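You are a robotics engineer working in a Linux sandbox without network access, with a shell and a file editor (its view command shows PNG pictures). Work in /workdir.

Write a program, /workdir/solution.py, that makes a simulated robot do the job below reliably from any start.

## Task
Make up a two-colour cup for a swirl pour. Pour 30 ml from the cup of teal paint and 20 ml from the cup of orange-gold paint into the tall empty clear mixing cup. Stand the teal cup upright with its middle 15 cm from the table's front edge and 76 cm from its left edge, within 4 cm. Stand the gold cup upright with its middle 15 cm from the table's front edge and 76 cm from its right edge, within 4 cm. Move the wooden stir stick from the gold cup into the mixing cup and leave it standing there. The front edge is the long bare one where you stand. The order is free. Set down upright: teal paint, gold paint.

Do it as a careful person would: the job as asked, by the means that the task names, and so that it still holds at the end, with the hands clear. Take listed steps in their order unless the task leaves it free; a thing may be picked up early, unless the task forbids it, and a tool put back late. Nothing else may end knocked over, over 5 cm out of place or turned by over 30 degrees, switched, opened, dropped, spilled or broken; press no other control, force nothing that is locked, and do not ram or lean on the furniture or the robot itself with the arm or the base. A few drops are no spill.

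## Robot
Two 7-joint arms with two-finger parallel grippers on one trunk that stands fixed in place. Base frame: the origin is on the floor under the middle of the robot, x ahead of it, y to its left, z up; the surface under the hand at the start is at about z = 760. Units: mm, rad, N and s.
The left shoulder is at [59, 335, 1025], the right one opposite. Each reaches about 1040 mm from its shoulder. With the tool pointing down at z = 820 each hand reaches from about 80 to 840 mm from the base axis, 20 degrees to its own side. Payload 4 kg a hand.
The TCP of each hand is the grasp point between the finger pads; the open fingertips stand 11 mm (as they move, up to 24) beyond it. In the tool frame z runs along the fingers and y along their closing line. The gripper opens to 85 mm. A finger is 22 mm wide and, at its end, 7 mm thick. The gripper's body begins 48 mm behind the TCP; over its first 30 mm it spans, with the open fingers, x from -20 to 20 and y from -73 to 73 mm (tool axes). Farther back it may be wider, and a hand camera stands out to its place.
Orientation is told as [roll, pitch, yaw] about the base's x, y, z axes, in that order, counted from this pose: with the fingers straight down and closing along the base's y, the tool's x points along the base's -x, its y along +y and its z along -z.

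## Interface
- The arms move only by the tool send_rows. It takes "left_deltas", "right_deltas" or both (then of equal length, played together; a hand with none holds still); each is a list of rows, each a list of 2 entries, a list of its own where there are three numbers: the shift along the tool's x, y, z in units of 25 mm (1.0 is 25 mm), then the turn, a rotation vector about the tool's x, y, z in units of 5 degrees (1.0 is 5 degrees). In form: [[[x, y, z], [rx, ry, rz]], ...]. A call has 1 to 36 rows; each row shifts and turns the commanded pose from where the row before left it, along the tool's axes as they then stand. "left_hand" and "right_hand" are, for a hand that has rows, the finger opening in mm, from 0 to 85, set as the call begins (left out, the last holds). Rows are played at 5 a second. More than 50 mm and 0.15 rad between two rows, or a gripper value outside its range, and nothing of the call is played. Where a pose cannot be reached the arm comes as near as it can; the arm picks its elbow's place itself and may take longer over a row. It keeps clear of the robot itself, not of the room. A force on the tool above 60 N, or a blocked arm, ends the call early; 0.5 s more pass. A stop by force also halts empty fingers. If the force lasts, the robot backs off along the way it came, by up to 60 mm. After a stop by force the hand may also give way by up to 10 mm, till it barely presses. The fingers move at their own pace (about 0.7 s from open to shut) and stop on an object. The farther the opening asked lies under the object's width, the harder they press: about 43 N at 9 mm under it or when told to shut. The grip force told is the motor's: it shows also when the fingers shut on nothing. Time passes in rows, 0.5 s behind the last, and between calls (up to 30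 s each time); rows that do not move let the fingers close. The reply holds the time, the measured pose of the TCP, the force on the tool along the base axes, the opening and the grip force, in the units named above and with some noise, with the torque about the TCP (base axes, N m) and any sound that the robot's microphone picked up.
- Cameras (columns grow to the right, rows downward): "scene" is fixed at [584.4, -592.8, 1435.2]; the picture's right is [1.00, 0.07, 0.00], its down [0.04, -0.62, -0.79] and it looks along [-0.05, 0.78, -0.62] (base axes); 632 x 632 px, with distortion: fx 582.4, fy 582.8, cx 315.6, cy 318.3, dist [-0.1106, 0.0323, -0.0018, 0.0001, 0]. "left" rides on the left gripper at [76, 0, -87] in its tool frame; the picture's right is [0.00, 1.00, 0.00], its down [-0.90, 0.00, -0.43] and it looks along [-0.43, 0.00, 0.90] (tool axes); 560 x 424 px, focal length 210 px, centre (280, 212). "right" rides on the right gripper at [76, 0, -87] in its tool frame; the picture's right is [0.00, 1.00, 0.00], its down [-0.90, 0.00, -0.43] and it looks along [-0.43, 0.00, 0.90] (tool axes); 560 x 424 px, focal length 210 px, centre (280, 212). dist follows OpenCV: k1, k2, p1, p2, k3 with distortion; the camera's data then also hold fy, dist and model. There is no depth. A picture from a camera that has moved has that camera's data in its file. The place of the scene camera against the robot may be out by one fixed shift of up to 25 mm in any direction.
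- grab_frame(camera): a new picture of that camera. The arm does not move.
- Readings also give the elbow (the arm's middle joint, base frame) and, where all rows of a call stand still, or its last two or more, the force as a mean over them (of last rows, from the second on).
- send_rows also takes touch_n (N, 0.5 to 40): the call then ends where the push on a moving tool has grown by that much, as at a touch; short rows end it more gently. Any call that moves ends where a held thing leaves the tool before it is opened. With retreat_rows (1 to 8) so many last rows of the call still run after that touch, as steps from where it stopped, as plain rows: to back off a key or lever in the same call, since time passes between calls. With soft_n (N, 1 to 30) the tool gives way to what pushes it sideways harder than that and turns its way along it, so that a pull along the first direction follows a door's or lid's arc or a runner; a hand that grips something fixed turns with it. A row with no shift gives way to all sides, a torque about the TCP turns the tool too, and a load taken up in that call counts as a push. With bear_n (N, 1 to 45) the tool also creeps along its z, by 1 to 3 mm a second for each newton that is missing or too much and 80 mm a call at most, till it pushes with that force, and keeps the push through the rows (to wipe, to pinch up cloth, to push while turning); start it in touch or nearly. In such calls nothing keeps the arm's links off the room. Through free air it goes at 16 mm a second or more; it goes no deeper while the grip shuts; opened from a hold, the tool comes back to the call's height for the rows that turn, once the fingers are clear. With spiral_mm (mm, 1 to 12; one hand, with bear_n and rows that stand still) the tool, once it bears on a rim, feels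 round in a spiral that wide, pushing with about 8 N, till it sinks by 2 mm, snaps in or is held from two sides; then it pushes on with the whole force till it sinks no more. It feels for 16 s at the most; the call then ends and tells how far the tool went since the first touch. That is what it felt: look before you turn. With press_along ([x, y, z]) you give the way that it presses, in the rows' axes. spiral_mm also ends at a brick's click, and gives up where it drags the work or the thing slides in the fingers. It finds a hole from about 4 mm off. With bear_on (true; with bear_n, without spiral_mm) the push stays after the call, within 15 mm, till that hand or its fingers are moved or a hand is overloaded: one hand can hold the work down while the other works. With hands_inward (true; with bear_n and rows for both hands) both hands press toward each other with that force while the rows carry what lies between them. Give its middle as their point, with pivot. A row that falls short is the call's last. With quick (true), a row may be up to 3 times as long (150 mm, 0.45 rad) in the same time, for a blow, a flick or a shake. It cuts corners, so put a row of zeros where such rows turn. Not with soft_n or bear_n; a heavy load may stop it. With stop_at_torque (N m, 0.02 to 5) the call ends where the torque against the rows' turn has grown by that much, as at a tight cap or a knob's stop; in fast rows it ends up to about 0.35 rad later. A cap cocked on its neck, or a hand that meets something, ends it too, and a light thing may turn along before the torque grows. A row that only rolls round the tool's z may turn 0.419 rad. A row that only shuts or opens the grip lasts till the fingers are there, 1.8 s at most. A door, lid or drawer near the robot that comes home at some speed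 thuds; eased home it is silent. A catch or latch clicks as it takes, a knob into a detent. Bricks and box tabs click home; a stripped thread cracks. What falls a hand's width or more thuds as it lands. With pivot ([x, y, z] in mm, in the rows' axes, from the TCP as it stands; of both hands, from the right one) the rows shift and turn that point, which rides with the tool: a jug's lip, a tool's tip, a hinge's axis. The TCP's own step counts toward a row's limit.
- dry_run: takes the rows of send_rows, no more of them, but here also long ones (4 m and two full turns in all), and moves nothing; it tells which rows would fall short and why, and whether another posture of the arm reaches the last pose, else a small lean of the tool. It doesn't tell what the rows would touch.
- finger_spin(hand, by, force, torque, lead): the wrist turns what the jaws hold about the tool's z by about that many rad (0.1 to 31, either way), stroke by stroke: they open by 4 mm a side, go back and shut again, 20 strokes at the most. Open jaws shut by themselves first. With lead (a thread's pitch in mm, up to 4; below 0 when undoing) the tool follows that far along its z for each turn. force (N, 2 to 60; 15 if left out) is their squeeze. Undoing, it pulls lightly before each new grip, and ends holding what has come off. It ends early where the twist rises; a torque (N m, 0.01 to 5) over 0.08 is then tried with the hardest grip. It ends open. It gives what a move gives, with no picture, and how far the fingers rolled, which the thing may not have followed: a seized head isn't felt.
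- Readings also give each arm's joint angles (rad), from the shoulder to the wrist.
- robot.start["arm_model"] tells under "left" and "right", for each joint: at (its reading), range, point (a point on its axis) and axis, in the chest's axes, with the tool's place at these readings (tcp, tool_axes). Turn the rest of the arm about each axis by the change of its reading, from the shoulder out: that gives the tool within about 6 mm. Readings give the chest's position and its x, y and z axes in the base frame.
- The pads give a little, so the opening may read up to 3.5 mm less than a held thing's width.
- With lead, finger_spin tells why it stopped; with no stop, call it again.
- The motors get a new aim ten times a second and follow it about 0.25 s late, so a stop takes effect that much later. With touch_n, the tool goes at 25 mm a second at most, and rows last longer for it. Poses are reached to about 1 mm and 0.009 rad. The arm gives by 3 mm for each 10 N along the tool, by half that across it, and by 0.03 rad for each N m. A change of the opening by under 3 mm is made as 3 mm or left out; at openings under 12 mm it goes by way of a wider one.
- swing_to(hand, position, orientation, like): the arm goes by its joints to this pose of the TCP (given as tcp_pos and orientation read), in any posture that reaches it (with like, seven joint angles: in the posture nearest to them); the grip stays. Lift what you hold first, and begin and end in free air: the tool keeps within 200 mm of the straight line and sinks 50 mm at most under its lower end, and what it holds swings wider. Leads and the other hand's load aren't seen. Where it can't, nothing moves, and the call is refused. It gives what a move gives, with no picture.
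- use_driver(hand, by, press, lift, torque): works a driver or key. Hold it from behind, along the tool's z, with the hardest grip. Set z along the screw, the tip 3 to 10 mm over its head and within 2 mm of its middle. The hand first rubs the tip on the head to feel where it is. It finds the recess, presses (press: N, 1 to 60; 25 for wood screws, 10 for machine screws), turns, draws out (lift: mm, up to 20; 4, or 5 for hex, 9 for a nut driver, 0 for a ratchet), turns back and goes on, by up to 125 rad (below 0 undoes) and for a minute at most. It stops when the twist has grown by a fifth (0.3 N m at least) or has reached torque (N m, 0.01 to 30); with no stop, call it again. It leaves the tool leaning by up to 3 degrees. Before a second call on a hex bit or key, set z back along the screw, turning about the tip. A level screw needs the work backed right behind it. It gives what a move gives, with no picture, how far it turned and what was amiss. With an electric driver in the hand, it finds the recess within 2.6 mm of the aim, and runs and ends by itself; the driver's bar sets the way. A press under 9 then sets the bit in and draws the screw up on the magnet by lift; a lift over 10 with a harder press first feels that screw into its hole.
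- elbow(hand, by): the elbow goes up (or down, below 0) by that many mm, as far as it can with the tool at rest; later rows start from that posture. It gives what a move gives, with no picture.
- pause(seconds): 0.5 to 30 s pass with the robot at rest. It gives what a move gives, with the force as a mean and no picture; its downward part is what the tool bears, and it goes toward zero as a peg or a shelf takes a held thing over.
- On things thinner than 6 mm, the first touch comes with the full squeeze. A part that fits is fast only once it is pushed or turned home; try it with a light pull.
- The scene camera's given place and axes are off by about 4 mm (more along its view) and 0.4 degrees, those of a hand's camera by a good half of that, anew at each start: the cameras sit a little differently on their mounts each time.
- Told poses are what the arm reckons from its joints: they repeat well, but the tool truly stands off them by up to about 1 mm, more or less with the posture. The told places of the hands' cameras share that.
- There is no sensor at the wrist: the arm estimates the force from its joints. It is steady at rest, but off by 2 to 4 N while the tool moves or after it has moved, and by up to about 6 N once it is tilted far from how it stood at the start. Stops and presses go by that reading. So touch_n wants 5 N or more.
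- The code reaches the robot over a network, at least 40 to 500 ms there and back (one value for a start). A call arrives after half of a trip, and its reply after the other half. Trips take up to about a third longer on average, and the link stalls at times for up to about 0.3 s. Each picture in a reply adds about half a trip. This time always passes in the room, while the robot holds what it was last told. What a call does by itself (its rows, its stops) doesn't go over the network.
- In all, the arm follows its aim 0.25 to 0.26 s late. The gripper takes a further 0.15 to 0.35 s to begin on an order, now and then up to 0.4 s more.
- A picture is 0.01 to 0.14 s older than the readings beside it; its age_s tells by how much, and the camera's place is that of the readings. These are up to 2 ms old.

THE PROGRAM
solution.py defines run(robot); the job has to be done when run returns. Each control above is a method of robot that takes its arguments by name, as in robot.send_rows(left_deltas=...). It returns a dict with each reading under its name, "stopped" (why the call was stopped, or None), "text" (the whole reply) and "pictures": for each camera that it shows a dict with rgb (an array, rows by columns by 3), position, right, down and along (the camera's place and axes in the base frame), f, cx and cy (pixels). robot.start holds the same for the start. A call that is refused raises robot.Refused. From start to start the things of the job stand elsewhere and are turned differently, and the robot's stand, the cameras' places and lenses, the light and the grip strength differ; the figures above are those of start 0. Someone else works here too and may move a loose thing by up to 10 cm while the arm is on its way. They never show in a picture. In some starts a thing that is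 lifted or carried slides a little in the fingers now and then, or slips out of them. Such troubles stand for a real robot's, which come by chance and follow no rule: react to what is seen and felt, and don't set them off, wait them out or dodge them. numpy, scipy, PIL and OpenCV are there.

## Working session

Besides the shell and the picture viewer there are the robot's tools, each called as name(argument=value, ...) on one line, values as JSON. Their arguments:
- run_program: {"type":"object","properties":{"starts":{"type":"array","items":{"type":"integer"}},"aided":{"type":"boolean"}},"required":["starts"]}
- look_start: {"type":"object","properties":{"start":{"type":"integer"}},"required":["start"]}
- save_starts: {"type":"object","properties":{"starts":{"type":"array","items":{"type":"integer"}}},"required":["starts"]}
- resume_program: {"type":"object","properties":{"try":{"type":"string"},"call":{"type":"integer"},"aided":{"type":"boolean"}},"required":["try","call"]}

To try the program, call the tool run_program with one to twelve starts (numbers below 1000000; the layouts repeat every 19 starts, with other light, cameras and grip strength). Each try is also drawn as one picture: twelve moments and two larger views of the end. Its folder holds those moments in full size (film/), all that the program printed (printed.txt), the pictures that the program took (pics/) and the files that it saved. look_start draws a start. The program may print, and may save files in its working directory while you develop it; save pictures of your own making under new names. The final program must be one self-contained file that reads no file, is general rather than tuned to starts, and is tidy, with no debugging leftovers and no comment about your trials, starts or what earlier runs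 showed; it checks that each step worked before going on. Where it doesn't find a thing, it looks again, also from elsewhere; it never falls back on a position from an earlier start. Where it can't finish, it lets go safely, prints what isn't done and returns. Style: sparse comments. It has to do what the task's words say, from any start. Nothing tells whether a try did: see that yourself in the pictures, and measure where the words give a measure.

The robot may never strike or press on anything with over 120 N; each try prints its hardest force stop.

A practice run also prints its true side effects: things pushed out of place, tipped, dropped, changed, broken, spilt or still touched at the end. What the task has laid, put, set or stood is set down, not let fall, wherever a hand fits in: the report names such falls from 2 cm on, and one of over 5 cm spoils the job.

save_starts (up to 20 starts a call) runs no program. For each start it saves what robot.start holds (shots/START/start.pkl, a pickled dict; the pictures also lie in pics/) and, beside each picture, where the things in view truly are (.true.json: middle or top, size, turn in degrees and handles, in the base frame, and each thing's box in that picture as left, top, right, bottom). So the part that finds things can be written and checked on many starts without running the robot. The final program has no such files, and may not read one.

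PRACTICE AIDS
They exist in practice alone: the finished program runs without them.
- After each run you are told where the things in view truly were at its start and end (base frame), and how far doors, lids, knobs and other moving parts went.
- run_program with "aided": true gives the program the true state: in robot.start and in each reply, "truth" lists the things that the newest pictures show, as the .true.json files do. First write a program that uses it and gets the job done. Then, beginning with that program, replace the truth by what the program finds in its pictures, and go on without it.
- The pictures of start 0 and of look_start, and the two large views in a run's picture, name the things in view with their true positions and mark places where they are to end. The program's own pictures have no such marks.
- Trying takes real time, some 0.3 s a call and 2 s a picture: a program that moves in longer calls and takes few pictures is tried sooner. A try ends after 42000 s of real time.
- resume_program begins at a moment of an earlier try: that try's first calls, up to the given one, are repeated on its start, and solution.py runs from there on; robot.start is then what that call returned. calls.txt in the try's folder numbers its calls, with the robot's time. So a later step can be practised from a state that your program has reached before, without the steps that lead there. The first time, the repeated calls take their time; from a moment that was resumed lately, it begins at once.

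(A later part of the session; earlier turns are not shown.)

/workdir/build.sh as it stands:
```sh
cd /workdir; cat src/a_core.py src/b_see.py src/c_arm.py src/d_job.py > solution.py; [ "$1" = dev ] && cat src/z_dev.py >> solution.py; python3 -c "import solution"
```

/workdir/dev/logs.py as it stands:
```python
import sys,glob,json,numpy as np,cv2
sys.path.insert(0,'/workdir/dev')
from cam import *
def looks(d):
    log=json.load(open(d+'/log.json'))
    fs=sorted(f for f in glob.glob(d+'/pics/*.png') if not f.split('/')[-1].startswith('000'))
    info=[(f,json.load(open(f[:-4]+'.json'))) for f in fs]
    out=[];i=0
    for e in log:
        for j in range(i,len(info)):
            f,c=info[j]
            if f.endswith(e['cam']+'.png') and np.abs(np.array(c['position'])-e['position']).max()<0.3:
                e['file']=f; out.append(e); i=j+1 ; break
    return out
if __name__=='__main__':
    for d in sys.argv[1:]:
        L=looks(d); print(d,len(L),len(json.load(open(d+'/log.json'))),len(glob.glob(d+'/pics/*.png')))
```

resume_program(try="022_start7", call=170)

```text
start 7: the program ran to its end; ended at 297 s after 3 calls; force stops 0; side effects: none; picture: runs/024_start7/film.png
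truly, at the start (base frame, mm): teal paint cup middle [721.0, 104.0, 806.0], turned -90.0 degrees; empty mixing cup middle [599.0, -31.0, 806.0], turned 90.0 degrees; bare table front top [367.0, -50.0, 760.0], turned -90.0 degrees; gold paint cup middle [733.0, -180.0, 806.0], turned -90.0 degrees; gold stir stick middle [731.0, -161.0, 831.0], turned -173.0 degrees; cup pour top [599.0, -31.0, 766.0], turned 90.0 degrees; white stir stick middle [723.0, -298.0, 825.0], turned -103.0 degrees; berry stir stick middle [723.0, -69.0, 831.0], turned -171.0 degrees
truly, at the end (base frame, mm): teal paint cup middle [394.0, 100.0, 804.0], turned -81.0 degrees; empty mixing cup middle [599.0, -31.0, 806.0], turned 90.0 degrees; bare table front top [367.0, -50.0, 760.0], turned -90.0 degrees; gold paint cup middle [389.0, -193.0, 804.0], turned -89.0 degrees; gold stir stick middle [390.0, -174.0, 828.0], turned 180.0 degrees; cup pour top [599.0, -31.0, 766.0], turned 90.0 degrees; kitchen scale tare button middle [539.0, -605.0, 781.0], slid to -0.0 (shut 0.0, open 2.0); kitchen scale middle [625.0, -550.0, 771.0], turned -90.0 degrees; white stir stick middle [723.0, -298.0, 825.0], turned -103.0 degrees; measuring jug middle [747.0, -315.0, 822.0], turned 133.0 degrees; teal stir stick middle [393.0, 119.0, 828.0], turned -179.0 degrees; spinner plate middle [665.0, -810.0, 819.0], turned to -0.0 degrees (shut 0.0, open 360.0); paint spinner middle [665.0, -810.0, 815.0], turned -90.0 degrees; berry stir stick middle [723.0, -70.0, 830.0], turned -171.0 degrees
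truly, parts that move: kitchen scale tare button slides from 0 (shut) to 2 (open) mm: -0 at the start, -0 to -0 on the way, -0 at the end; spinner plate turns from 0 (shut) to 360 (open) degrees: -0 at the start, -0 to -0 on the way, -0 at the end; gold bottle lid turns from 0 (shut) to 150 (open) degrees: 0 at the start, 0 to 0 on the way, 0 at the end
[368.8, -175.9, 1266.0] [-2.71, -0.944, -1.358, 1.782, -1.265, 1.628, 1.592] [148.9, 338.0, 1435.9]
clock: 291.7
left_tcp_pos: [519.8, 372.9, 985.9]
left_orientation: [-0.004, 0.352, 2.964]
left_contact_force: [0.0, 0.1, -1.0]
left_wrist_torque: [-0.3, 0.11, 0.02]
left_width: 26.0
left_gripper_force: 0.1
left_joint angles: [-0.03, 0.211, 0.173, 1.895, -0.241, 0.721, 0.525]
left_elbow: [148.9, 338.0, 1435.9]
right_tcp_pos: [520.5, -467.5, 984.9]
right_orientation: [-0.002, 0.353, -2.963]
right_contact_force: [1.3, 0.6, 0.9]
right_wrist_torque: [-0.11, 0.24, -0.21]
right_width: 22.1
right_gripper_force: 0.2
right_joint angles: [-2.958, -0.387, -2.25, 1.789, -0.693, 0.962, 1.18]
right_elbow: [218.0, -285.1, 1413.1]
right hand out of reach, approached as far as the arm can: row 1
chest position: [0.0, -0.0, 1024.8]
chest axes: [[1.0, 0.0, 0.0], [0.0, 1.0, 0.0], [0.0, 0.0, 1.0]]
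clock: 292.7
left_tcp_pos: [519.8, 372.9, 985.9]
left_orientation: [-0.004, 0.352, 2.964]
left_contact_force: [0.1, 0.0, -0.9]
left_wrist_torque: [-0.28, 0.11, 0.02]
left_width: 26.0
left_gripper_force: 0.0
left_joint angles: [-0.03, 0.211, 0.173, 1.895, -0.241, 0.721, 0.525]
left_elbow: [148.9, 338.0, 1435.9]
left hand out of reach, approached as far as the arm can: row 1
right_tcp_pos: [520.5, -467.4, 984.9]
right_orientation: [-0.002, 0.351, -2.963]
right_contact_force: [1.1, 0.5, 0.8]
right_wrist_torque: [-0.1, 0.22, -0.22]
right_width: 22.1
right_gripper_force: 0.0
right_joint angles: [-2.957, -0.387, -2.248, 1.787, -0.693, 0.962, 1.18]
right_elbow: [218.2, -284.1, 1412.1]
chest position: [0.0, -0.0, 1024.8]
chest axes: [[1.0, 0.0, 0.0], [0.0, 1.0, 0.0], [0.0, 0.0, 1.0]]
clock: 296.8
left_tcp_pos: [315.4, -171.9, 981.3]
left_orientation: [-0.004, 0.351, 2.966]
left_contact_force: [-0.2, -0.4, -0.7]
left_wrist_torque: [-0.23, 0.11, 0.15]
left_width: 26.0
left_gripper_force: 0.0
left_joint angles: [1.196, 0.541, -0.117, 1.405, 0.428, 1.082, -1.297]
left_elbow: [144.2, 131.0, 1385.9]
right_tcp_pos: [520.5, -467.4, 984.9]
right_orientation: [-0.002, 0.351, -2.963]
right_contact_force: [1.6, 0.4, 0.7]
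right_wrist_torque: [-0.07, 0.24, -0.17]
right_width: 22.1
right_gripper_force: 0.0
right_joint angles: [-2.957, -0.387, -2.248, 1.787, -0.693, 0.962, 1.18]
right_elbow: [217.9, -284.0, 1413.0]
left joints allow a turn about the tool's z of: [4.712, -2.269]
chest position: [0.0, -0.0, 1024.8]
chest axes: [[1.0, 0.0, 0.0], [0.0, 1.0, 0.0], [0.0, 0.0, 1.0]]
```

```bash
cd /workdir; sed -i 's/return 124.34 - 13.325/return 124.45 - 13.325/' src/a_core.py; grep -n "124\." src/a_core.py; sh build.sh; wc solution.py; tail -22 solution.py; grep -n "truth\|open(\|_LOG\|FAULT" solution.py; python3 -m pyflakes solution.py 2>&1 | head; ls runs | sed 's/.*_start//' | sort -n | uniq | tr '\n' ' '; python3 -c "print([(s, s%19) for s in range(4001,4013)])"
```

```text
118:    return 124.45 - 13.325 * np.log(max(remaining, 18)) + 0.469 * np.log(grams - remaining)
  893  4907 41579 solution.py
        items += [f'standing the {name} cup in its place' for name in MILLILITRES
                  if name not in self.cups or apart(self.cups[name], self.goals[name]) > 35]
        return items + ['standing the stick in the mixing cup'] * ('mixing' not in self.sticks)


def run(robot):
    job = Job(robot)
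    try:
        job.measure_table()
        job.find_scale()
        job.survey()
        job.add_colour('teal', stick_into='teal')
        job.add_colour('gold', stick_into='mixing')
        for name in MILLILITRES:
            job.retry(job.check_place, name)
    except Trouble as trouble:
        print(f'Stopping: {trouble}.')
        with contextlib.suppress(Trouble):
            if job.front is not None:
                job.free_hands()
    undone = job.undone()
    print(f"Not done: {'; '.join(undone)}." if undone else 'The job is done.')
python3.13: No module named pyflakes
0 1 2 3 4 5 6 7 8 9 10 11 12 13 14 15 116 217 318 [(4001, 11), (4002, 12), (4003, 13), (4004, 14), (4005, 15), (4006, 16), (4007, 17), (4008, 18), (4009, 0), (4010, 1), (4011, 2), (4012, 3)]
```

run_program(starts=[4001,4002,4003,4004,4005,4006,4007,4008,4009,4010])

```text
start 4001: the program ran to its end; ended at 378 s after 238 calls; force stops 0; side effects: none; picture: runs/025_start4001/film.png
truly, at the start (base frame, mm): teal paint cup middle [771.0, 154.0, 806.0], turned -90.0 degrees; empty mixing cup middle [613.0, -18.0, 806.0], turned -96.0 degrees; bare table front top [417.0, 0.0, 760.0], turned -90.0 degrees; gold paint cup middle [784.0, -130.0, 806.0], turned -90.0 degrees; gold stir stick middle [781.0, -111.0, 831.0], turned -173.0 degrees; cup pour top [613.0, -18.0, 766.0], turned -96.0 degrees
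truly, at the end (base frame, mm): teal paint cup middle [438.0, 156.0, 804.0], turned -57.0 degrees; empty mixing cup middle [613.0, -18.0, 806.0], turned -96.0 degrees; bare table front top [417.0, 0.0, 760.0], turned -90.0 degrees; gold paint cup middle [438.0, -147.0, 804.0], turned -53.0 degrees; gold stir stick middle [612.0, 4.0, 833.0], turned -178.0 degrees; cup pour top [613.0, -18.0, 766.0], turned -96.0 degrees; kitchen scale tare button middle [589.0, -555.0, 781.0], slid to -0.0 (shut 0.0, open 2.0); kitchen scale middle [675.0, -500.0, 771.0], turned -90.0 degrees; small riser cup middle [670.0, 550.0, 788.0], turned -90.0 degrees; teal stir stick middle [439.0, 175.0, 828.0], turned 175.0 degrees; copper stir stick middle [766.0, 273.0, 830.0], turned -169.0 degrees; white stir stick middle [773.0, -248.0, 825.0], turned -103.0 degrees; copper paint cup middle [769.0, 255.0, 806.0], turned -90.0 degrees; measuring jug middle [797.0, -265.0, 822.0], turned 133.0 degrees; blank canvas middle [755.0, 635.0, 819.0], turned -90.0 degrees; drip tray middle [755.0, 635.0, 773.0], turned -90.0 degrees
truly, parts that move: spinner switch turns from -12 (shut) to 12 (open) degrees: -12 at the start, -12 to -12 on the way, -12 at the end; kitchen scale tare button slides from 0 (shut) to 2 (open) mm: -0 at the start, -0 to -0 on the way, -0 at the end; spinner plate turns from 0 (shut) to 360 (open) degrees: -0 at the start, -0 to -0 on the way, -0 at the end; gold bottle lid turns from 0 (shut) to 150 (open) degrees: 0 at the start, 0 to 0 on the way, 0 at the end
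Poured 29.1 ml of teal paint (71 g before, 39 g after).
Poured 20.0 ml of gold paint (57 g before, 35 g after).
The job is done.

start 4002: the program ran to its end; ended at 413 s after 238 calls; force stops 0; side effects: none; picture: runs/025_start4002/film.png
truly, at the start (base frame, mm): teal paint cup middle [771.0, 154.0, 806.0], turned -90.0 degrees; empty mixing cup middle [650.0, -17.0, 806.0], turned -121.0 degrees; bare table front top [417.0, 0.0, 760.0], turned -90.0 degrees; gold paint cup middle [784.0, -130.0, 806.0], turned -90.0 degrees; gold stir stick middle [781.0, -111.0, 831.0], turned -173.0 degrees; white stir stick middle [773.0, -248.0, 825.0], turned -103.0 degrees
truly, at the end (base frame, mm): teal paint cup middle [447.0, 153.0, 804.0], turned -74.0 degrees; empty mixing cup middle [650.0, -17.0, 806.0], turned -121.0 degrees; bare table front top [417.0, 0.0, 760.0], turned -90.0 degrees; gold paint cup middle [450.0, -138.0, 804.0], turned -92.0 degrees; gold stir stick middle [643.0, 3.0, 833.0], turned -163.0 degrees; cup pour top [650.0, -17.0, 766.0], turned -121.0 degrees; kitchen scale tare button middle [589.0, -555.0, 781.0], slid to -0.0 (shut 0.0, open 2.0); kitchen scale middle [675.0, -500.0, 771.0], turned -90.0 degrees; small riser cup middle [670.0, 550.0, 788.0], turned -90.0 degrees; teal stir stick middle [447.0, 172.0, 828.0], turned -179.0 degrees; copper stir stick middle [766.0, 273.0, 830.0], turned -169.0 degrees; white stir stick middle [773.0, -248.0, 825.0], turned -103.0 degrees; copper paint cup middle [769.0, 255.0, 806.0], turned -90.0 degrees; measuring jug middle [797.0, -265.0, 822.0], turned 133.0 degrees; blank canvas middle [755.0, 635.0, 819.0], turned -90.0 degrees; drip tray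 middle [755.0, 635.0, 773.0], turned -90.0 degrees
truly, parts that move: spinner switch turns from -12 (shut) to 12 (open) degrees: -12 at the start, -12 to -12 on the way, -12 at the end; kitchen scale tare button slides from 0 (shut) to 2 (open) mm: -0 at the start, -0 to -0 on the way, -0 at the end; spinner plate turns from 0 (shut) to 360 (open) degrees: -0 at the start, -0 to -0 on the way, -0 at the end; gold bottle lid turns from 0 (shut) to 150 (open) degrees: 0 at the start, 0 to 0 on the way, 0 at the end
Poured 29.1 ml of teal paint (80 g before, 48 g after).
Poured 20.0 ml of gold paint (68 g before, 46 g after).
The job is done.

start 4003: the program ran to its end; ended at 465 s after 238 calls; force stops 0; side effects: none; picture: runs/025_start4003/film.png
truly, at the start (base frame, mm): teal paint cup middle [771.0, 204.0, 806.0], turned -90.0 degrees; empty mixing cup middle [635.0, 32.0, 806.0], turned 160.0 degrees; bare table front top [418.0, 50.0, 760.0], turned -90.0 degrees; gold paint cup middle [784.0, -80.0, 806.0], turned -90.0 degrees; gold stir stick middle [781.0, -61.0, 831.0], turned -173.0 degrees; cup pour top [635.0, 32.0, 766.0], turned 160.0 degrees
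truly, at the end (base frame, mm): teal paint cup middle [439.0, 198.0, 804.0], turned -63.0 degrees; empty mixing cup middle [635.0, 32.0, 806.0], turned 160.0 degrees; bare table front top [418.0, 50.0, 760.0], turned -90.0 degrees; gold paint cup middle [441.0, -101.0, 804.0], turned -60.0 degrees; gold stir stick middle [634.0, 52.0, 832.0], turned -176.0 degrees; cup pour top [635.0, 32.0, 766.0], turned 160.0 degrees; kitchen scale tare button middle [589.0, -505.0, 781.0], slid to -0.0 (shut 0.0, open 2.0); kitchen scale middle [675.0, -450.0, 771.0], turned -90.0 degrees; teal stir stick middle [437.0, 216.0, 828.0], turned -172.0 degrees; copper stir stick middle [766.0, 323.0, 830.0], turned -168.0 degrees; white stir stick middle [774.0, -198.0, 825.0], turned -103.0 degrees; copper paint cup middle [769.0, 305.0, 806.0], turned -90.0 degrees; measuring jug middle [797.0, -215.0, 822.0], turned 133.0 degrees; drip tray middle [755.0, 685.0, 773.0], turned -90.0 degrees; spinner switch middle [558.0, -710.0, 784.0], turned to -12.0 degrees (shut -12.0, open 12.0); spinner plate middle [715.0, -710.0, 819.0], turned to -0.0 degrees (shut 0.0, open 360.0)
truly, parts that move: spinner switch turns from -12 (shut) to 12 (open) degrees: -12 at the start, -12 to -12 on the way, -12 at the end; spinner plate turns from 0 (shut) to 360 (open) degrees: -0 at the start, -0 to -0 on the way, -0 at the end; kitchen scale tare button slides from 0 (shut) to 2 (open) mm: -0 at the start, -0 to -0 on the way, -0 at the end; gold bottle lid turns from 0 (shut) to 150 (open) degrees: 0 at the start, 0 to 0 on the way, 0 at the end
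Poured 30.0 ml of teal paint (74 g before, 41 g after).
Poured 20.0 ml of gold paint (57 g before, 35 g after).
The job is done.

start 4004: the program ran to its end; ended at 447 s after 238 calls; force stops 0; side effects: none; picture: runs/025_start4004/film.png
truly, at the start (base frame, mm): teal paint cup middle [821.0, 154.0, 806.0], turned -90.0 degrees; empty mixing cup middle [698.0, -17.0, 806.0], turned 134.0 degrees; bare table front top [467.0, 0.0, 760.0], turned -90.0 degrees; gold paint cup middle [834.0, -130.0, 806.0], turned -90.0 degrees; gold stir stick middle [831.0, -111.0, 831.0], turned -173.0 degrees; cup pour top [698.0, -17.0, 766.0], turned 134.0 degrees
truly, at the end (base frame, mm): teal paint cup middle [499.0, 153.0, 804.0], turned -40.0 degrees; empty mixing cup middle [698.0, -17.0, 806.0], turned 134.0 degrees; bare table front top [467.0, 0.0, 760.0], turned -90.0 degrees; gold paint cup middle [492.0, -148.0, 804.0], turned -50.0 degrees; gold stir stick middle [693.0, 2.0, 832.0], turned -162.0 degrees; cup pour top [698.0, -17.0, 766.0], turned 134.0 degrees; kitchen scale tare button middle [639.0, -555.0, 781.0], slid to -0.0 (shut 0.0, open 2.0); teal stir stick middle [503.0, 172.0, 829.0], turned 177.0 degrees; kitchen scale middle [725.0, -500.0, 771.0], turned -90.0 degrees; small riser cup middle [720.0, 550.0, 788.0], turned -90.0 degrees; copper stir stick middle [816.0, 273.0, 830.0], turned -169.0 degrees; copper paint cup middle [819.0, 255.0, 806.0], turned -90.0 degrees; white stir stick middle [823.0, -248.0, 825.0], turned -103.0 degrees; blank canvas middle [805.0, 635.0, 819.0], turned -90.0 degrees; measuring jug middle [847.0, -265.0, 822.0], turned 133.0 degrees; spinner switch middle [608.0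, -760.0, 784.0], turned to -12.0 degrees (shut -12.0, open 12.0)
truly, parts that move: spinner switch turns from -12 (shut) to 12 (open) degrees: -12 at the start, -12 to -12 on the way, -12 at the end; kitchen scale tare button slides from 0 (shut) to 2 (open) mm: -0 at the start, -0 to -0 on the way, -0 at the end; spinner plate turns from 0 (shut) to 360 (open) degrees: -0 at the start, -0 to -0 on the way, -0 at the end; gold bottle lid turns from 0 (shut) to 150 (open) degrees: 0 at the start, 0 to 0 on the way, 0 at the end
Poured 30.0 ml of teal paint (78 g before, 45 g after).
Poured 19.1 ml of gold paint (65 g before, 44 g after).
The job is done.

start 4005: the program ran to its end; ended at 428 s after 238 calls; force stops 0; side effects: none; picture: runs/025_start4005/film.png
truly, at the start (base frame, mm): teal paint cup middle [721.0, 104.0, 806.0], turned -90.0 degrees; empty mixing cup middle [559.0, -40.0, 806.0], turned -154.0 degrees; bare table front top [367.0, -50.0, 760.0], turned -90.0 degrees; gold paint cup middle [733.0, -180.0, 806.0], turned -90.0 degrees; gold stir stick middle [731.0, -161.0, 831.0], turned -173.0 degrees; cup pour top [559.0, -40.0, 766.0], turned -154.0 degrees
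truly, at the end (base frame, mm): teal paint cup middle [393.0, 98.0, 804.0], turned -61.0 degrees; empty mixing cup middle [559.0, -40.0, 806.0], turned -154.0 degrees; bare table front top [367.0, -50.0, 760.0], turned -90.0 degrees; gold paint cup middle [392.0, -195.0, 804.0], turned -68.0 degrees; gold stir stick middle [558.0, -19.0, 833.0], turned -175.0 degrees; cup pour top [559.0, -40.0, 766.0], turned -154.0 degrees; kitchen scale tare button middle [539.0, -605.0, 781.0], slid to -0.0 (shut 0.0, open 2.0); kitchen scale middle [625.0, -550.0, 771.0], turned -90.0 degrees; copper stir stick middle [716.0, 223.0, 830.0], turned -168.0 degrees; white stir stick middle [723.0, -298.0, 825.0], turned -103.0 degrees; copper paint cup middle [719.0, 205.0, 806.0], turned -90.0 degrees; measuring jug middle [747.0, -315.0, 822.0], turned 133.0 degrees; teal stir stick middle [395.0, 117.0, 828.0], turned 177.0 degrees; drip tray middle [705.0, 585.0, 773.0], turned -90.0 degrees; spinner switch middle [508.0, -810.0, 784.0], turned to -12.0 degrees (shut -12.0, open 12.0); spinner plate middle [665.0, -810.0, 819.0], turned to -0.0 degrees (shut 0.0, open 360.0)
truly, parts that move: spinner switch turns from -12 (shut) to 12 (open) degrees: -12 at the start, -12 to -12 on the way, -12 at the end; kitchen scale tare button slides from 0 (shut) to 2 (open) mm: -0 at the start, -0 to -0 on the way, -0 at the end; spinner plate turns from 0 (shut) to 360 (open) degrees: -0 at the start, -0 to -0 on the way, -0 at the end; gold bottle lid turns from 0 (shut) to 150 (open) degrees: 0 at the start, 0 to 0 on the way, 0 at the end
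Poured 30.9 ml of teal paint (69 g before, 35 g after).
Poured 19.1 ml of gold paint (60 g before, 39 g after).
The job is done.

start 4006: the program ran to its end; ended at 412 s after 238 calls; force stops 0; side effects: none; picture: runs/025_start4006/film.png
truly, at the start (base frame, mm): teal paint cup middle [721.0, 154.0, 806.0], turned -90.0 degrees; empty mixing cup middle [577.0, 12.0, 806.0], turned 72.0 degrees; bare table front top [367.0, 0.0, 760.0], turned -90.0 degrees; gold paint cup middle [734.0, -130.0, 806.0], turned -90.0 degrees; gold stir stick middle [731.0, -111.0, 831.0], turned -173.0 degrees; cup pour top [577.0, 12.0, 766.0], turned 72.0 degrees; small riser cup middle [620.0, 550.0, 788.0], turned -90.0 degrees; white stir stick middle [723.0, -248.0, 825.0], turned -103.0 degrees
truly, at the end (base frame, mm): teal paint cup middle [394.0, 149.0, 804.0], turned -66.0 degrees; empty mixing cup middle [577.0, 12.0, 806.0], turned 72.0 degrees; bare table front top [367.0, 0.0, 760.0], turned -90.0 degrees; gold paint cup middle [393.0, -146.0, 804.0], turned -58.0 degrees; gold stir stick middle [578.0, 34.0, 833.0], turned -177.0 degrees; cup pour top [577.0, 12.0, 766.0], turned 72.0 degrees; kitchen scale tare button middle [539.0, -555.0, 781.0], slid to -0.0 (shut 0.0, open 2.0); kitchen scale middle [625.0, -500.0, 771.0], turned -90.0 degrees; small riser cup middle [620.0, 550.0, 788.0], turned -90.0 degrees; copper stir stick middle [716.0, 273.0, 830.0], turned -168.0 degrees; white stir stick middle [723.0, -248.0, 825.0], turned -103.0 degrees; copper paint cup middle [719.0, 255.0, 806.0], turned -90.0 degrees; measuring jug middle [747.0, -265.0, 822.0], turned 133.0 degrees; teal stir stick middle [391.0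, 167.0, 828.0], turned -173.0 degrees; blank canvas middle [705.0, 635.0, 819.0], turned -90.0 degrees; small riser cup middle [790.0, 550.0, 788.0], turned -90.0 degrees
truly, parts that move: spinner switch turns from -12 (shut) to 12 (open) degrees: -12 at the start, -12 to -12 on the way, -12 at the end; spinner plate turns from 0 (shut) to 360 (open) degrees: -0 at the start, -0 to -0 on the way, -0 at the end; kitchen scale tare button slides from 0 (shut) to 2 (open) mm: -0 at the start, -0 to -0 on the way, -0 at the end; gold bottle lid turns from 0 (shut) to 150 (open) degrees: 0 at the start, 0 to 0 on the way, 0 at the end
Poured 31.8 ml of teal paint (82 g before, 47 g after).
Poured 20.0 ml of gold paint (59 g before, 37 g after).
The job is done.

start 4007: the program ran to its end; ended at 396 s after 243 calls; force stops 0; side effects: none; picture: runs/025_start4007/film.png
truly, at the start (base frame, mm): teal paint cup middle [821.0, 204.0, 806.0], turned -90.0 degrees; empty mixing cup middle [702.0, 52.0, 806.0], turned -53.0 degrees; bare table front top [468.0, 50.0, 760.0], turned -90.0 degrees; gold paint cup middle [834.0, -80.0, 806.0], turned -90.0 degrees; gold stir stick middle [831.0, -61.0, 831.0], turned -173.0 degrees; cup pour top [702.0, 52.0, 766.0], turned -53.0 degrees
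truly, at the end (base frame, mm): teal paint cup middle [488.0, 201.0, 804.0], turned -84.0 degrees; empty mixing cup middle [702.0, 52.0, 806.0], turned -53.0 degrees; bare table front top [468.0, 50.0, 760.0], turned -90.0 degrees; gold paint cup middle [834.0, -80.0, 806.0], turned -90.0 degrees; gold stir stick middle [831.0, -61.0, 831.0], turned -173.0 degrees; cup pour top [702.0, 52.0, 766.0], turned -53.0 degrees; kitchen scale tare button middle [639.0, -505.0, 781.0], slid to -0.0 (shut 0.0, open 2.0); teal stir stick middle [486.0, 219.0, 828.0], turned -173.0 degrees; kitchen scale middle [725.0, -450.0, 771.0], turned -90.0 degrees; small riser cup middle [720.0, 600.0, 788.0], turned -90.0 degrees; copper stir stick middle [816.0, 323.0, 830.0], turned -168.0 degrees; white stir stick middle [824.0, -198.0, 825.0], turned -103.0 degrees; copper paint cup middle [819.0, 305.0, 806.0], turned -90.0 degrees; blank canvas middle [805.0, 685.0, 819.0], turned -90.0 degrees; measuring jug middle [847.0, -215.0, 822.0], turned 133.0 degrees; spinner switch middle [608.0, -710.0, 784.0], turned to -12.0 degrees (shut -12.0, open 12.0)
truly, parts that move: spinner switch turns from -12 (shut) to 12 (open) degrees: -12 at the start, -12 to -12 on the way, -12 at the end; spinner plate turns from 0 (shut) to 360 (open) degrees: -0 at the start, -0 to -0 on the way, -0 at the end; kitchen scale tare button slides from 0 (shut) to 2 (open) mm: -0 at the start, -0 to -0 on the way, -0 at the end
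Poured 30.0 ml of teal paint (80 g before, 47 g after).
Looking again: there is no room to take the gold cup.
Looking again: there is no room to take the gold cup.
Looking again: there is no room to take the gold cup.
Giving up on the gold cup: there is no room to take the gold cup.
Looking again: the left hand did not arrive (out of reach).
Looking again: the left hand did not arrive (out of reach).
Looking again: the left hand did not arrive (out of reach).
Stopping: the left hand did not arrive (out of reach).
Not done: pouring 20 ml of gold paint (0 ml are in); standing the gold cup in its place; standing the stick in the mixing cup.

start 4008: the program ran to its end; ended at 412 s after 238 calls; force stops 0; side effects: none; picture: runs/025_start4008/film.png
truly, at the start (base frame, mm): teal paint cup middle [721.0, 154.0, 806.0], turned -90.0 degrees; empty mixing cup middle [580.0, -10.0, 806.0], turned 29.0 degrees; bare table front top [367.0, 0.0, 760.0], turned -90.0 degrees; gold paint cup middle [734.0, -130.0, 806.0], turned -90.0 degrees; gold stir stick middle [731.0, -111.0, 831.0], turned -173.0 degrees; cup pour top [580.0, -10.0, 766.0], turned 29.0 degrees; teal stir stick middle [723.0, 174.0, 831.0], turned 176.0 degrees; violet stir stick middle [733.0, 75.0, 831.0], turned 161.0 degrees; copper stir stick middle [716.0, 275.0, 831.0], turned -169.0 degrees; berry stir stick middle [723.0, -19.0, 831.0], turned -171.0 degrees; violet paint cup middle [726.0, 56.0, 806.0], turned -90.0 degrees
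truly, at the end (base frame, mm): teal paint cup middle [388.0, 153.0, 804.0], turned -86.0 degrees; empty mixing cup middle [580.0, -10.0, 806.0], turned 29.0 degrees; bare table front top [367.0, 0.0, 760.0], turned -90.0 degrees; gold paint cup middle [390.0, -147.0, 804.0], turned -85.0 degrees; gold stir stick middle [574.0, 12.0, 834.0], turned -168.0 degrees; cup pour top [580.0, -10.0, 766.0], turned 29.0 degrees; kitchen scale tare button middle [539.0, -555.0, 781.0], slid to -0.0 (shut 0.0, open 2.0); kitchen scale middle [625.0, -500.0, 771.0], turned -90.0 degrees; small riser cup middle [620.0, 550.0, 788.0], turned -90.0 degrees; copper stir stick middle [716.0, 273.0, 830.0], turned -169.0 degrees; white stir stick middle [724.0, -247.0, 825.0], turned -103.0 degrees; copper paint cup middle [719.0, 255.0, 806.0], turned -90.0 degrees; measuring jug middle [747.0, -265.0, 822.0], turned 133.0 degrees; teal stir stick middle [390.0, 171.0, 828.0], turned 174.0 degrees; blank canvas middle [705.0, 635.0, 819.0], turned -90.0 degrees; drip tray middle [705.0, 635.0, 773.0], turned -90.0 degrees
truly, parts that move: spinner switch turns from -12 (shut) to 12 (open) degrees: -12 at the start, -12 to -12 on the way, -12 at the end; spinner plate turns from 0 (shut) to 360 (open) degrees: -0 at the start, -0 to -0 on the way, -0 at the end; kitchen scale tare button slides from 0 (shut) to 2 (open) mm: -0 at the start, -0 to -0 on the way, -0 at the end; gold bottle lid turns from 0 (shut) to 150 (open) degrees: 0 at the start, 0 to 0 on the way, 0 at the end
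Poured 30.0 ml of teal paint (66 g before, 33 g after).
Poured 20.9 ml of gold paint (72 g before, 49 g after).
The job is done.

start 4009: the program ran to its end; ended at 426 s after 238 calls; force stops 0; side effects: none; picture: runs/025_start4009/film.png
truly, at the start (base frame, mm): teal paint cup middle [771.0, 154.0, 806.0], turned -90.0 degrees; empty mixing cup middle [651.0, 10.0, 806.0], turned -134.0 degrees; bare table front top [417.0, 0.0, 760.0], turned -90.0 degrees; gold paint cup middle [784.0, -130.0, 806.0], turned -90.0 degrees; gold stir stick middle [781.0, -111.0, 831.0], turned -173.0 degrees; cup pour top [651.0, 10.0, 766.0], turned -134.0 degrees; white stir stick middle [773.0, -248.0, 825.0], turned -103.0 degrees; teal stir stick middle [773.0, 174.0, 831.0], turned 176.0 degrees
truly, at the end (base frame, mm): teal paint cup middle [448.0, 157.0, 804.0], turned -69.0 degrees; empty mixing cup middle [651.0, 10.0, 806.0], turned -134.0 degrees; bare table front top [417.0, 0.0, 760.0], turned -90.0 degrees; gold paint cup middle [445.0, -148.0, 804.0], turned -53.0 degrees; gold stir stick middle [651.0, 32.0, 833.0], turned -177.0 degrees; cup pour top [651.0, 10.0, 766.0], turned -134.0 degrees; kitchen scale tare button middle [589.0, -555.0, 781.0], slid to -0.0 (shut 0.0, open 2.0); kitchen scale middle [675.0, -500.0, 771.0], turned -90.0 degrees; small riser cup middle [670.0, 550.0, 788.0], turned -90.0 degrees; teal stir stick middle [452.0, 175.0, 828.0], turned 167.0 degrees; copper stir stick middle [766.0, 273.0, 830.0], turned -168.0 degrees; white stir stick middle [773.0, -248.0, 825.0], turned -103.0 degrees; copper paint cup middle [769.0, 255.0, 806.0], turned -90.0 degrees; measuring jug middle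 [797.0, -265.0, 822.0], turned 133.0 degrees; blank canvas middle [755.0, 635.0, 819.0], turned -90.0 degrees; small riser cup middle [670.0, 720.0, 788.0], turned -90.0 degrees
truly, parts that move: spinner switch turns from -12 (shut) to 12 (open) degrees: -12 at the start, -12 to -12 on the way, -12 at the end; kitchen scale tare button slides from 0 (shut) to 2 (open) mm: -0 at the start, -0 to -0 on the way, -0 at the end; spinner plate turns from 0 (shut) to 360 (open) degrees: -0 at the start, -0 to -0 on the way, -0 at the end; gold bottle lid turns from 0 (shut) to 150 (open) degrees: 0 at the start, 0 to 0 on the way, 0 at the end
Poured 30.0 ml of teal paint (90 g before, 57 g after).
Poured 19.1 ml of gold paint (72 g before, 51 g after).
The job is done.

start 4010: the program ran to its end; ended at 432 s after 238 calls; force stops 0; side effects: none; picture: runs/025_start4010/film.png
truly, at the start (base frame, mm): teal paint cup middle [821.0, 154.0, 806.0], turned -90.0 degrees; empty mixing cup middle [691.0, 19.0, 806.0], turned 140.0 degrees; bare table front top [467.0, 0.0, 760.0], turned -90.0 degrees; gold paint cup middle [834.0, -130.0, 806.0], turned -90.0 degrees; gold stir stick middle [831.0, -111.0, 831.0], turned -173.0 degrees; cup pour top [691.0, 19.0, 766.0], turned 140.0 degrees
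truly, at the end (base frame, mm): teal paint cup middle [489.0, 155.0, 804.0], turned -53.0 degrees; empty mixing cup middle [691.0, 19.0, 806.0], turned 140.0 degrees; bare table front top [467.0, 0.0, 760.0], turned -90.0 degrees; gold paint cup middle [493.0, -146.0, 804.0], turned -49.0 degrees; gold stir stick middle [693.0, 42.0, 834.0], turned 179.0 degrees; cup pour top [691.0, 19.0, 766.0], turned 140.0 degrees; kitchen scale tare button middle [639.0, -555.0, 781.0], slid to -0.0 (shut 0.0, open 2.0); teal stir stick middle [496.0, 173.0, 828.0], turned 164.0 degrees; kitchen scale middle [725.0, -500.0, 771.0], turned -90.0 degrees; small riser cup middle [720.0, 550.0, 788.0], turned -90.0 degrees; copper stir stick middle [816.0, 273.0, 830.0], turned -169.0 degrees; white stir stick middle [823.0, -248.0, 825.0], turned -103.0 degrees; copper paint cup middle [819.0, 255.0, 806.0], turned -90.0 degrees; measuring jug middle [847.0, -265.0, 822.0], turned 133.0 degrees; blank canvas middle [805.0, 635.0, 819.0], turned -90.0 degrees; spinner switch middle [608.0, -760.0, 784.0], turned to -12.0 degrees (shut -12.0, open 12.0)
truly, parts that move: spinner switch turns from -12 (shut) to 12 (open) degrees: -12 at the start, -12 to -12 on the way, -12 at the end; kitchen scale tare button slides from 0 (shut) to 2 (open) mm: -0 at the start, -0 to -0 on the way, -0 at the end; spinner plate turns from 0 (shut) to 360 (open) degrees: -0 at the start, -0 to -0 on the way, -0 at the end; gold bottle lid turns from 0 (shut) to 150 (open) degrees: 0 at the start, 0 to 0 on the way, 0 at the end
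Poured 32.7 ml of teal paint (75 g before, 39 g after).
Poured 20.0 ml of gold paint (59 g before, 37 g after).
The job is done.
```

```bash
cd /workdir; cat runs/025_start4007/calls.txt | awk '{printf "%s:%s:%s ", $1,$2,$4}' | cut -c1-6000; ls runs/025_start4007/pics | grep png | tr '\n' ' '; cat dev/lib.py; ls dev shots
```

```text
1:10.6:swing_to 2:10.8:grab_frame 3:21.6:swing_to 4:21.8:grab_frame 5:25.5:send_rows 6:28.4:send_rows 7:28.5:grab_frame 8:31.6:send_rows 9:31.8:grab_frame 10:33.4:send_rows 11:33.5:grab_frame 12:35.1:send_rows 13:35.3:grab_frame 14:41.2:send_rows 15:41.4:dry_run 16:44.3:send_rows 17:44.4:grab_frame 18:45.7:pause 19:47.4:send_rows 20:47.6:grab_frame 21:50.2:send_rows 22:51.9:send_rows 23:53.3:send_rows 24:56.4:send_rows 25:57.5:pause 26:59.6:send_rows 27:61.0:send_rows 28:63.5:send_rows 29:63.7:grab_frame 30:66.2:send_rows 31:68.7:send_rows 32:68.8:grab_frame 33:69.1:dry_run 34:71.0:send_rows 35:71.2:grab_frame 36:72.5:pause 37:75.3:send_rows 38:77.0:send_rows 39:78.1:send_rows 40:80.3:send_rows 41:80.5:dry_run 42:83.0:send_rows 43:83.2:dry_run 44:87.4:send_rows 45:87.6:grab_frame 46:88.9:pause 47:91.1:send_rows 48:91.3:grab_frame 49:94.0:send_rows 50:95.7:send_rows 51:97.2:send_rows 52:102.9:send_rows 53:104.1:pause 54:106.4:send_rows 55:108.2:send_rows 56:110.7:send_rows 57:110.9:grab_frame 58:113.2:send_rows 59:114.1:send_rows 60:114.3:grab_frame 61:114.6:grab_frame 62:114.9:grab_frame 63:116.1:send_rows 64:116.2:dry_run 65:118.6:send_rows 66:118.7:grab_frame 67:120.0:pause 68:121.8:send_rows 69:122.0:grab_frame 70:124.5:send_rows 71:126.1:send_rows 72:126.2:dry_run 73:127.7:send_rows 74:132.1:send_rows 75:132.3:grab_frame 76:135.5:send_rows 77:135.6:grab_frame 78:136.9:pause 79:138.6:send_rows 80:146.6:send_rows 81:148.1:send_rows 82:151.5:send_rows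 83:152.4:send_rows 84:156.9:send_rows 85:158.0:pause 86:160.1:send_rows 87:162.3:send_rows 88:164.8:send_rows 89:165.0:grab_frame 90:167.5:send_rows 91:168.4:send_rows 92:168.6:grab_frame 93:168.8:grab_frame 94:169.1:grab_frame 95:170.3:send_rows 96:170.5:dry_run 97:172.8:send_rows 98:172.9:grab_frame 99:174.2:pause 100:175.9:send_rows 101:176.1:grab_frame 102:178.8:send_rows 103:180.3:send_rows 104:181.8:send_rows 105:187.5:send_rows 106:188.7:pause 107:190.8:send_rows 108:192.4:send_rows 109:194.9:send_rows 110:195.1:grab_frame 111:199.4:send_rows 112:199.6:dry_run 113:201.9:send_rows 114:202.0:grab_frame 115:203.3:pause 116:205.3:send_rows 117:207.6:send_rows 118:209.1:send_rows 119:210.8:send_rows 120:212.5:send_rows 121:212.6:grab_frame 122:216.0:send_rows 123:217.8:send_rows 124:220.4:swing_to 125:221.5:send_rows 126:223.9:swing_to 127:226.0:send_rows 128:226.2:grab_frame 129:227.9:send_rows 130:228.1:grab_frame 131:229.6:send_rows 132:229.8:grab_frame 133:231.9:send_rows 134:232.1:grab_frame 135:233.7:send_rows 136:233.9:grab_frame 137:235.4:send_rows 138:235.6:grab_frame 139:239.8:send_rows 140:240.9:send_rows 141:241.8:swing_to 142:242.9:send_rows 143:244.1:swing_to 144:246.2:send_rows 145:246.4:grab_frame 146:248.1:send_rows 147:248.2:grab_frame 148:249.8:send_rows 149:250.0:grab_frame 150:252.0:send_rows 151:252.1:grab_frame 152:253.7:send_rows 153:253.9:grab_frame 154:255.5:send_rows 155:255.7:grab_frame 156:259.6:send_rows 157:260.7:send_rows 158:261.6:swing_to 159:262.7:send_rows 160:263.9:swing_to 161:266.3:send_rows 162:266.4:grab_frame 163:268.8:send_rows 164:268.9:grab_frame 165:270.6:send_rows 166:270.8:grab_frame 167:273.5:send_rows 168:273.7:grab_frame 169:275.2:send_rows 170:275.4:grab_frame 171:277.7:send_rows 172:277.9:grab_frame 173:282.1:send_rows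 174:283.2:send_rows 175:284.0:swing_to 176:285.1:send_rows 177:286.4:swing_to 178:287.4:send_rows 179:288.3:swing_to 180:289.4:send_rows 181:290.3:swing_to 182:292.6:send_rows 183:292.8:grab_frame 184:295.5:send_rows 185:300.1:send_rows 186:304.9:send_rows 187:306.2:swing_to 188:307.5:send_rows 189:308.4:swing_to 190:310.5:send_rows 191:310.7:grab_frame 192:312.4:send_rows 193:312.6:grab_frame 194:314.3:send_rows 195:314.5:grab_frame 196:317.2:send_rows 197:317.4:grab_frame 198:318.9:send_rows 199:319.1:grab_frame 200:321.4:send_rows 201:321.6:grab_frame 202:325.5:send_rows 203:330.2:send_rows 204:335.0:send_rows 205:336.3:swing_to 206:338.1:send_rows 207:339.4:swing_to 208:341.6:send_rows 209:341.8:grab_frame 210:343.5:send_rows 211:343.7:grab_frame 212:345.3:send_rows 213:345.4:grab_frame 214:347.6:send_rows 215:347.7:grab_frame 216:349.4:send_rows 217:349.6:grab_frame 218:351.1:send_rows 219:351.3:grab_frame 220:355.2:send_rows 221:359.8:send_rows 222:364.6:send_rows 223:365.6:swing_to 224:366.7:send_rows 225:368.0:swing_to 226:370.1:send_rows 227:370.3:grab_frame 228:371.8:send_rows 229:372.0:grab_frame 230:373.5:send_rows 231:373.7:grab_frame 232:375.6:send_rows 233:375.8:grab_frame 234:377.4:send_rows 235:377.5:grab_frame 236:379.1:send_rows 237:379.3:grab_frame 238:383.3:send_rows 239:387.8:send_rows 240:392.6:send_rows 241:393.6:swing_to 242:394.7:send_rows 243:396.1:swing_to 
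000_left.png 000_right.png 000_scene.png 003_left.png 006_right.png 010_right.png 012_right.png 015_right.png 017_right.png 022_left.png 026_left.png 037_left.png 041_left.png 044_left.png 057_right.png 061_right.png 073_right.png 076_right.png 077_right.png 078_right.png 083_right.png 086_right.png 093_right.png 096_right.png 110_right.png 114_right.png 115_right.png 116_right.png 120_right.png 123_right.png 134_right.png 139_left.png 147_left.png 155_right.png 157_right.png 159_right.png 161_right.png 163_right.png 165_right.png 173_right.png 175_right.png 177_right.png 179_right.png 182_right.png 184_right.png 191_right.png 194_right.png 196_right.png 198_right.png 200_right.png 202_right.png 214_left.png 223_right.png 225_right.png 227_right.png 230_right.png 232_right.png 234_right.png 243_right.png 245_right.png 247_right.png 249_right.png 251_right.png 253_right.png 262_right.png 264_right.png 266_right.png 269_right.png 271_right.png 273_right.png import sys,os,time,pickle; sys.path.insert(0,'/workdir/dev')
from logs import *
import cam
for f in ('a_core','b_see'): exec(open(f'/workdir/src/{f}.py').read())
def shot_of(e): return prepare(load(e['file']),e['width'])
def key(n): return 'empty mixing cup' if n.startswith('mix') else n+' paint cup'
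def dirs(*pats): return [d for p in pats for d in sorted(glob.glob('/workdir/runs/'+p))]
np.set_printoptions(suppress=True,precision=2,linewidth=200)
dev:
a.png
b.png
base.py
cal.py
cam.py
core.py
disp.npy
e1.py
e10.py
e11.py
e2.py
e3.py
e4.py
e5.py
e6.py
e7.py
e8.py
e9.py
fake.py
fs.txt
geo.py
ik.py
job.py
lib.py
logs.py
lv.py
m0.png
m12.png
m18.png
m6.png
mkdigits.py
mont.py
old
opt1.py
opt2.py
opt3.py
sc2.py
scales.py
see_cups.py
see_more.py
see_scale.py
show.py
sol_018.py
t_cal.py
t_conf.py
t_jug.py
t_more.py
t_rad.py
t_read.py
t_rim.py
t_scale.py
t_slip.py
t_sur.py
t_sur2.py
t_wood.py
truth_eyes.py
v.png
v1
v2.png

shots:
0
1
10
11
12
13
14
15
16
17
18
2
3
4
5
6
7
8
9
```

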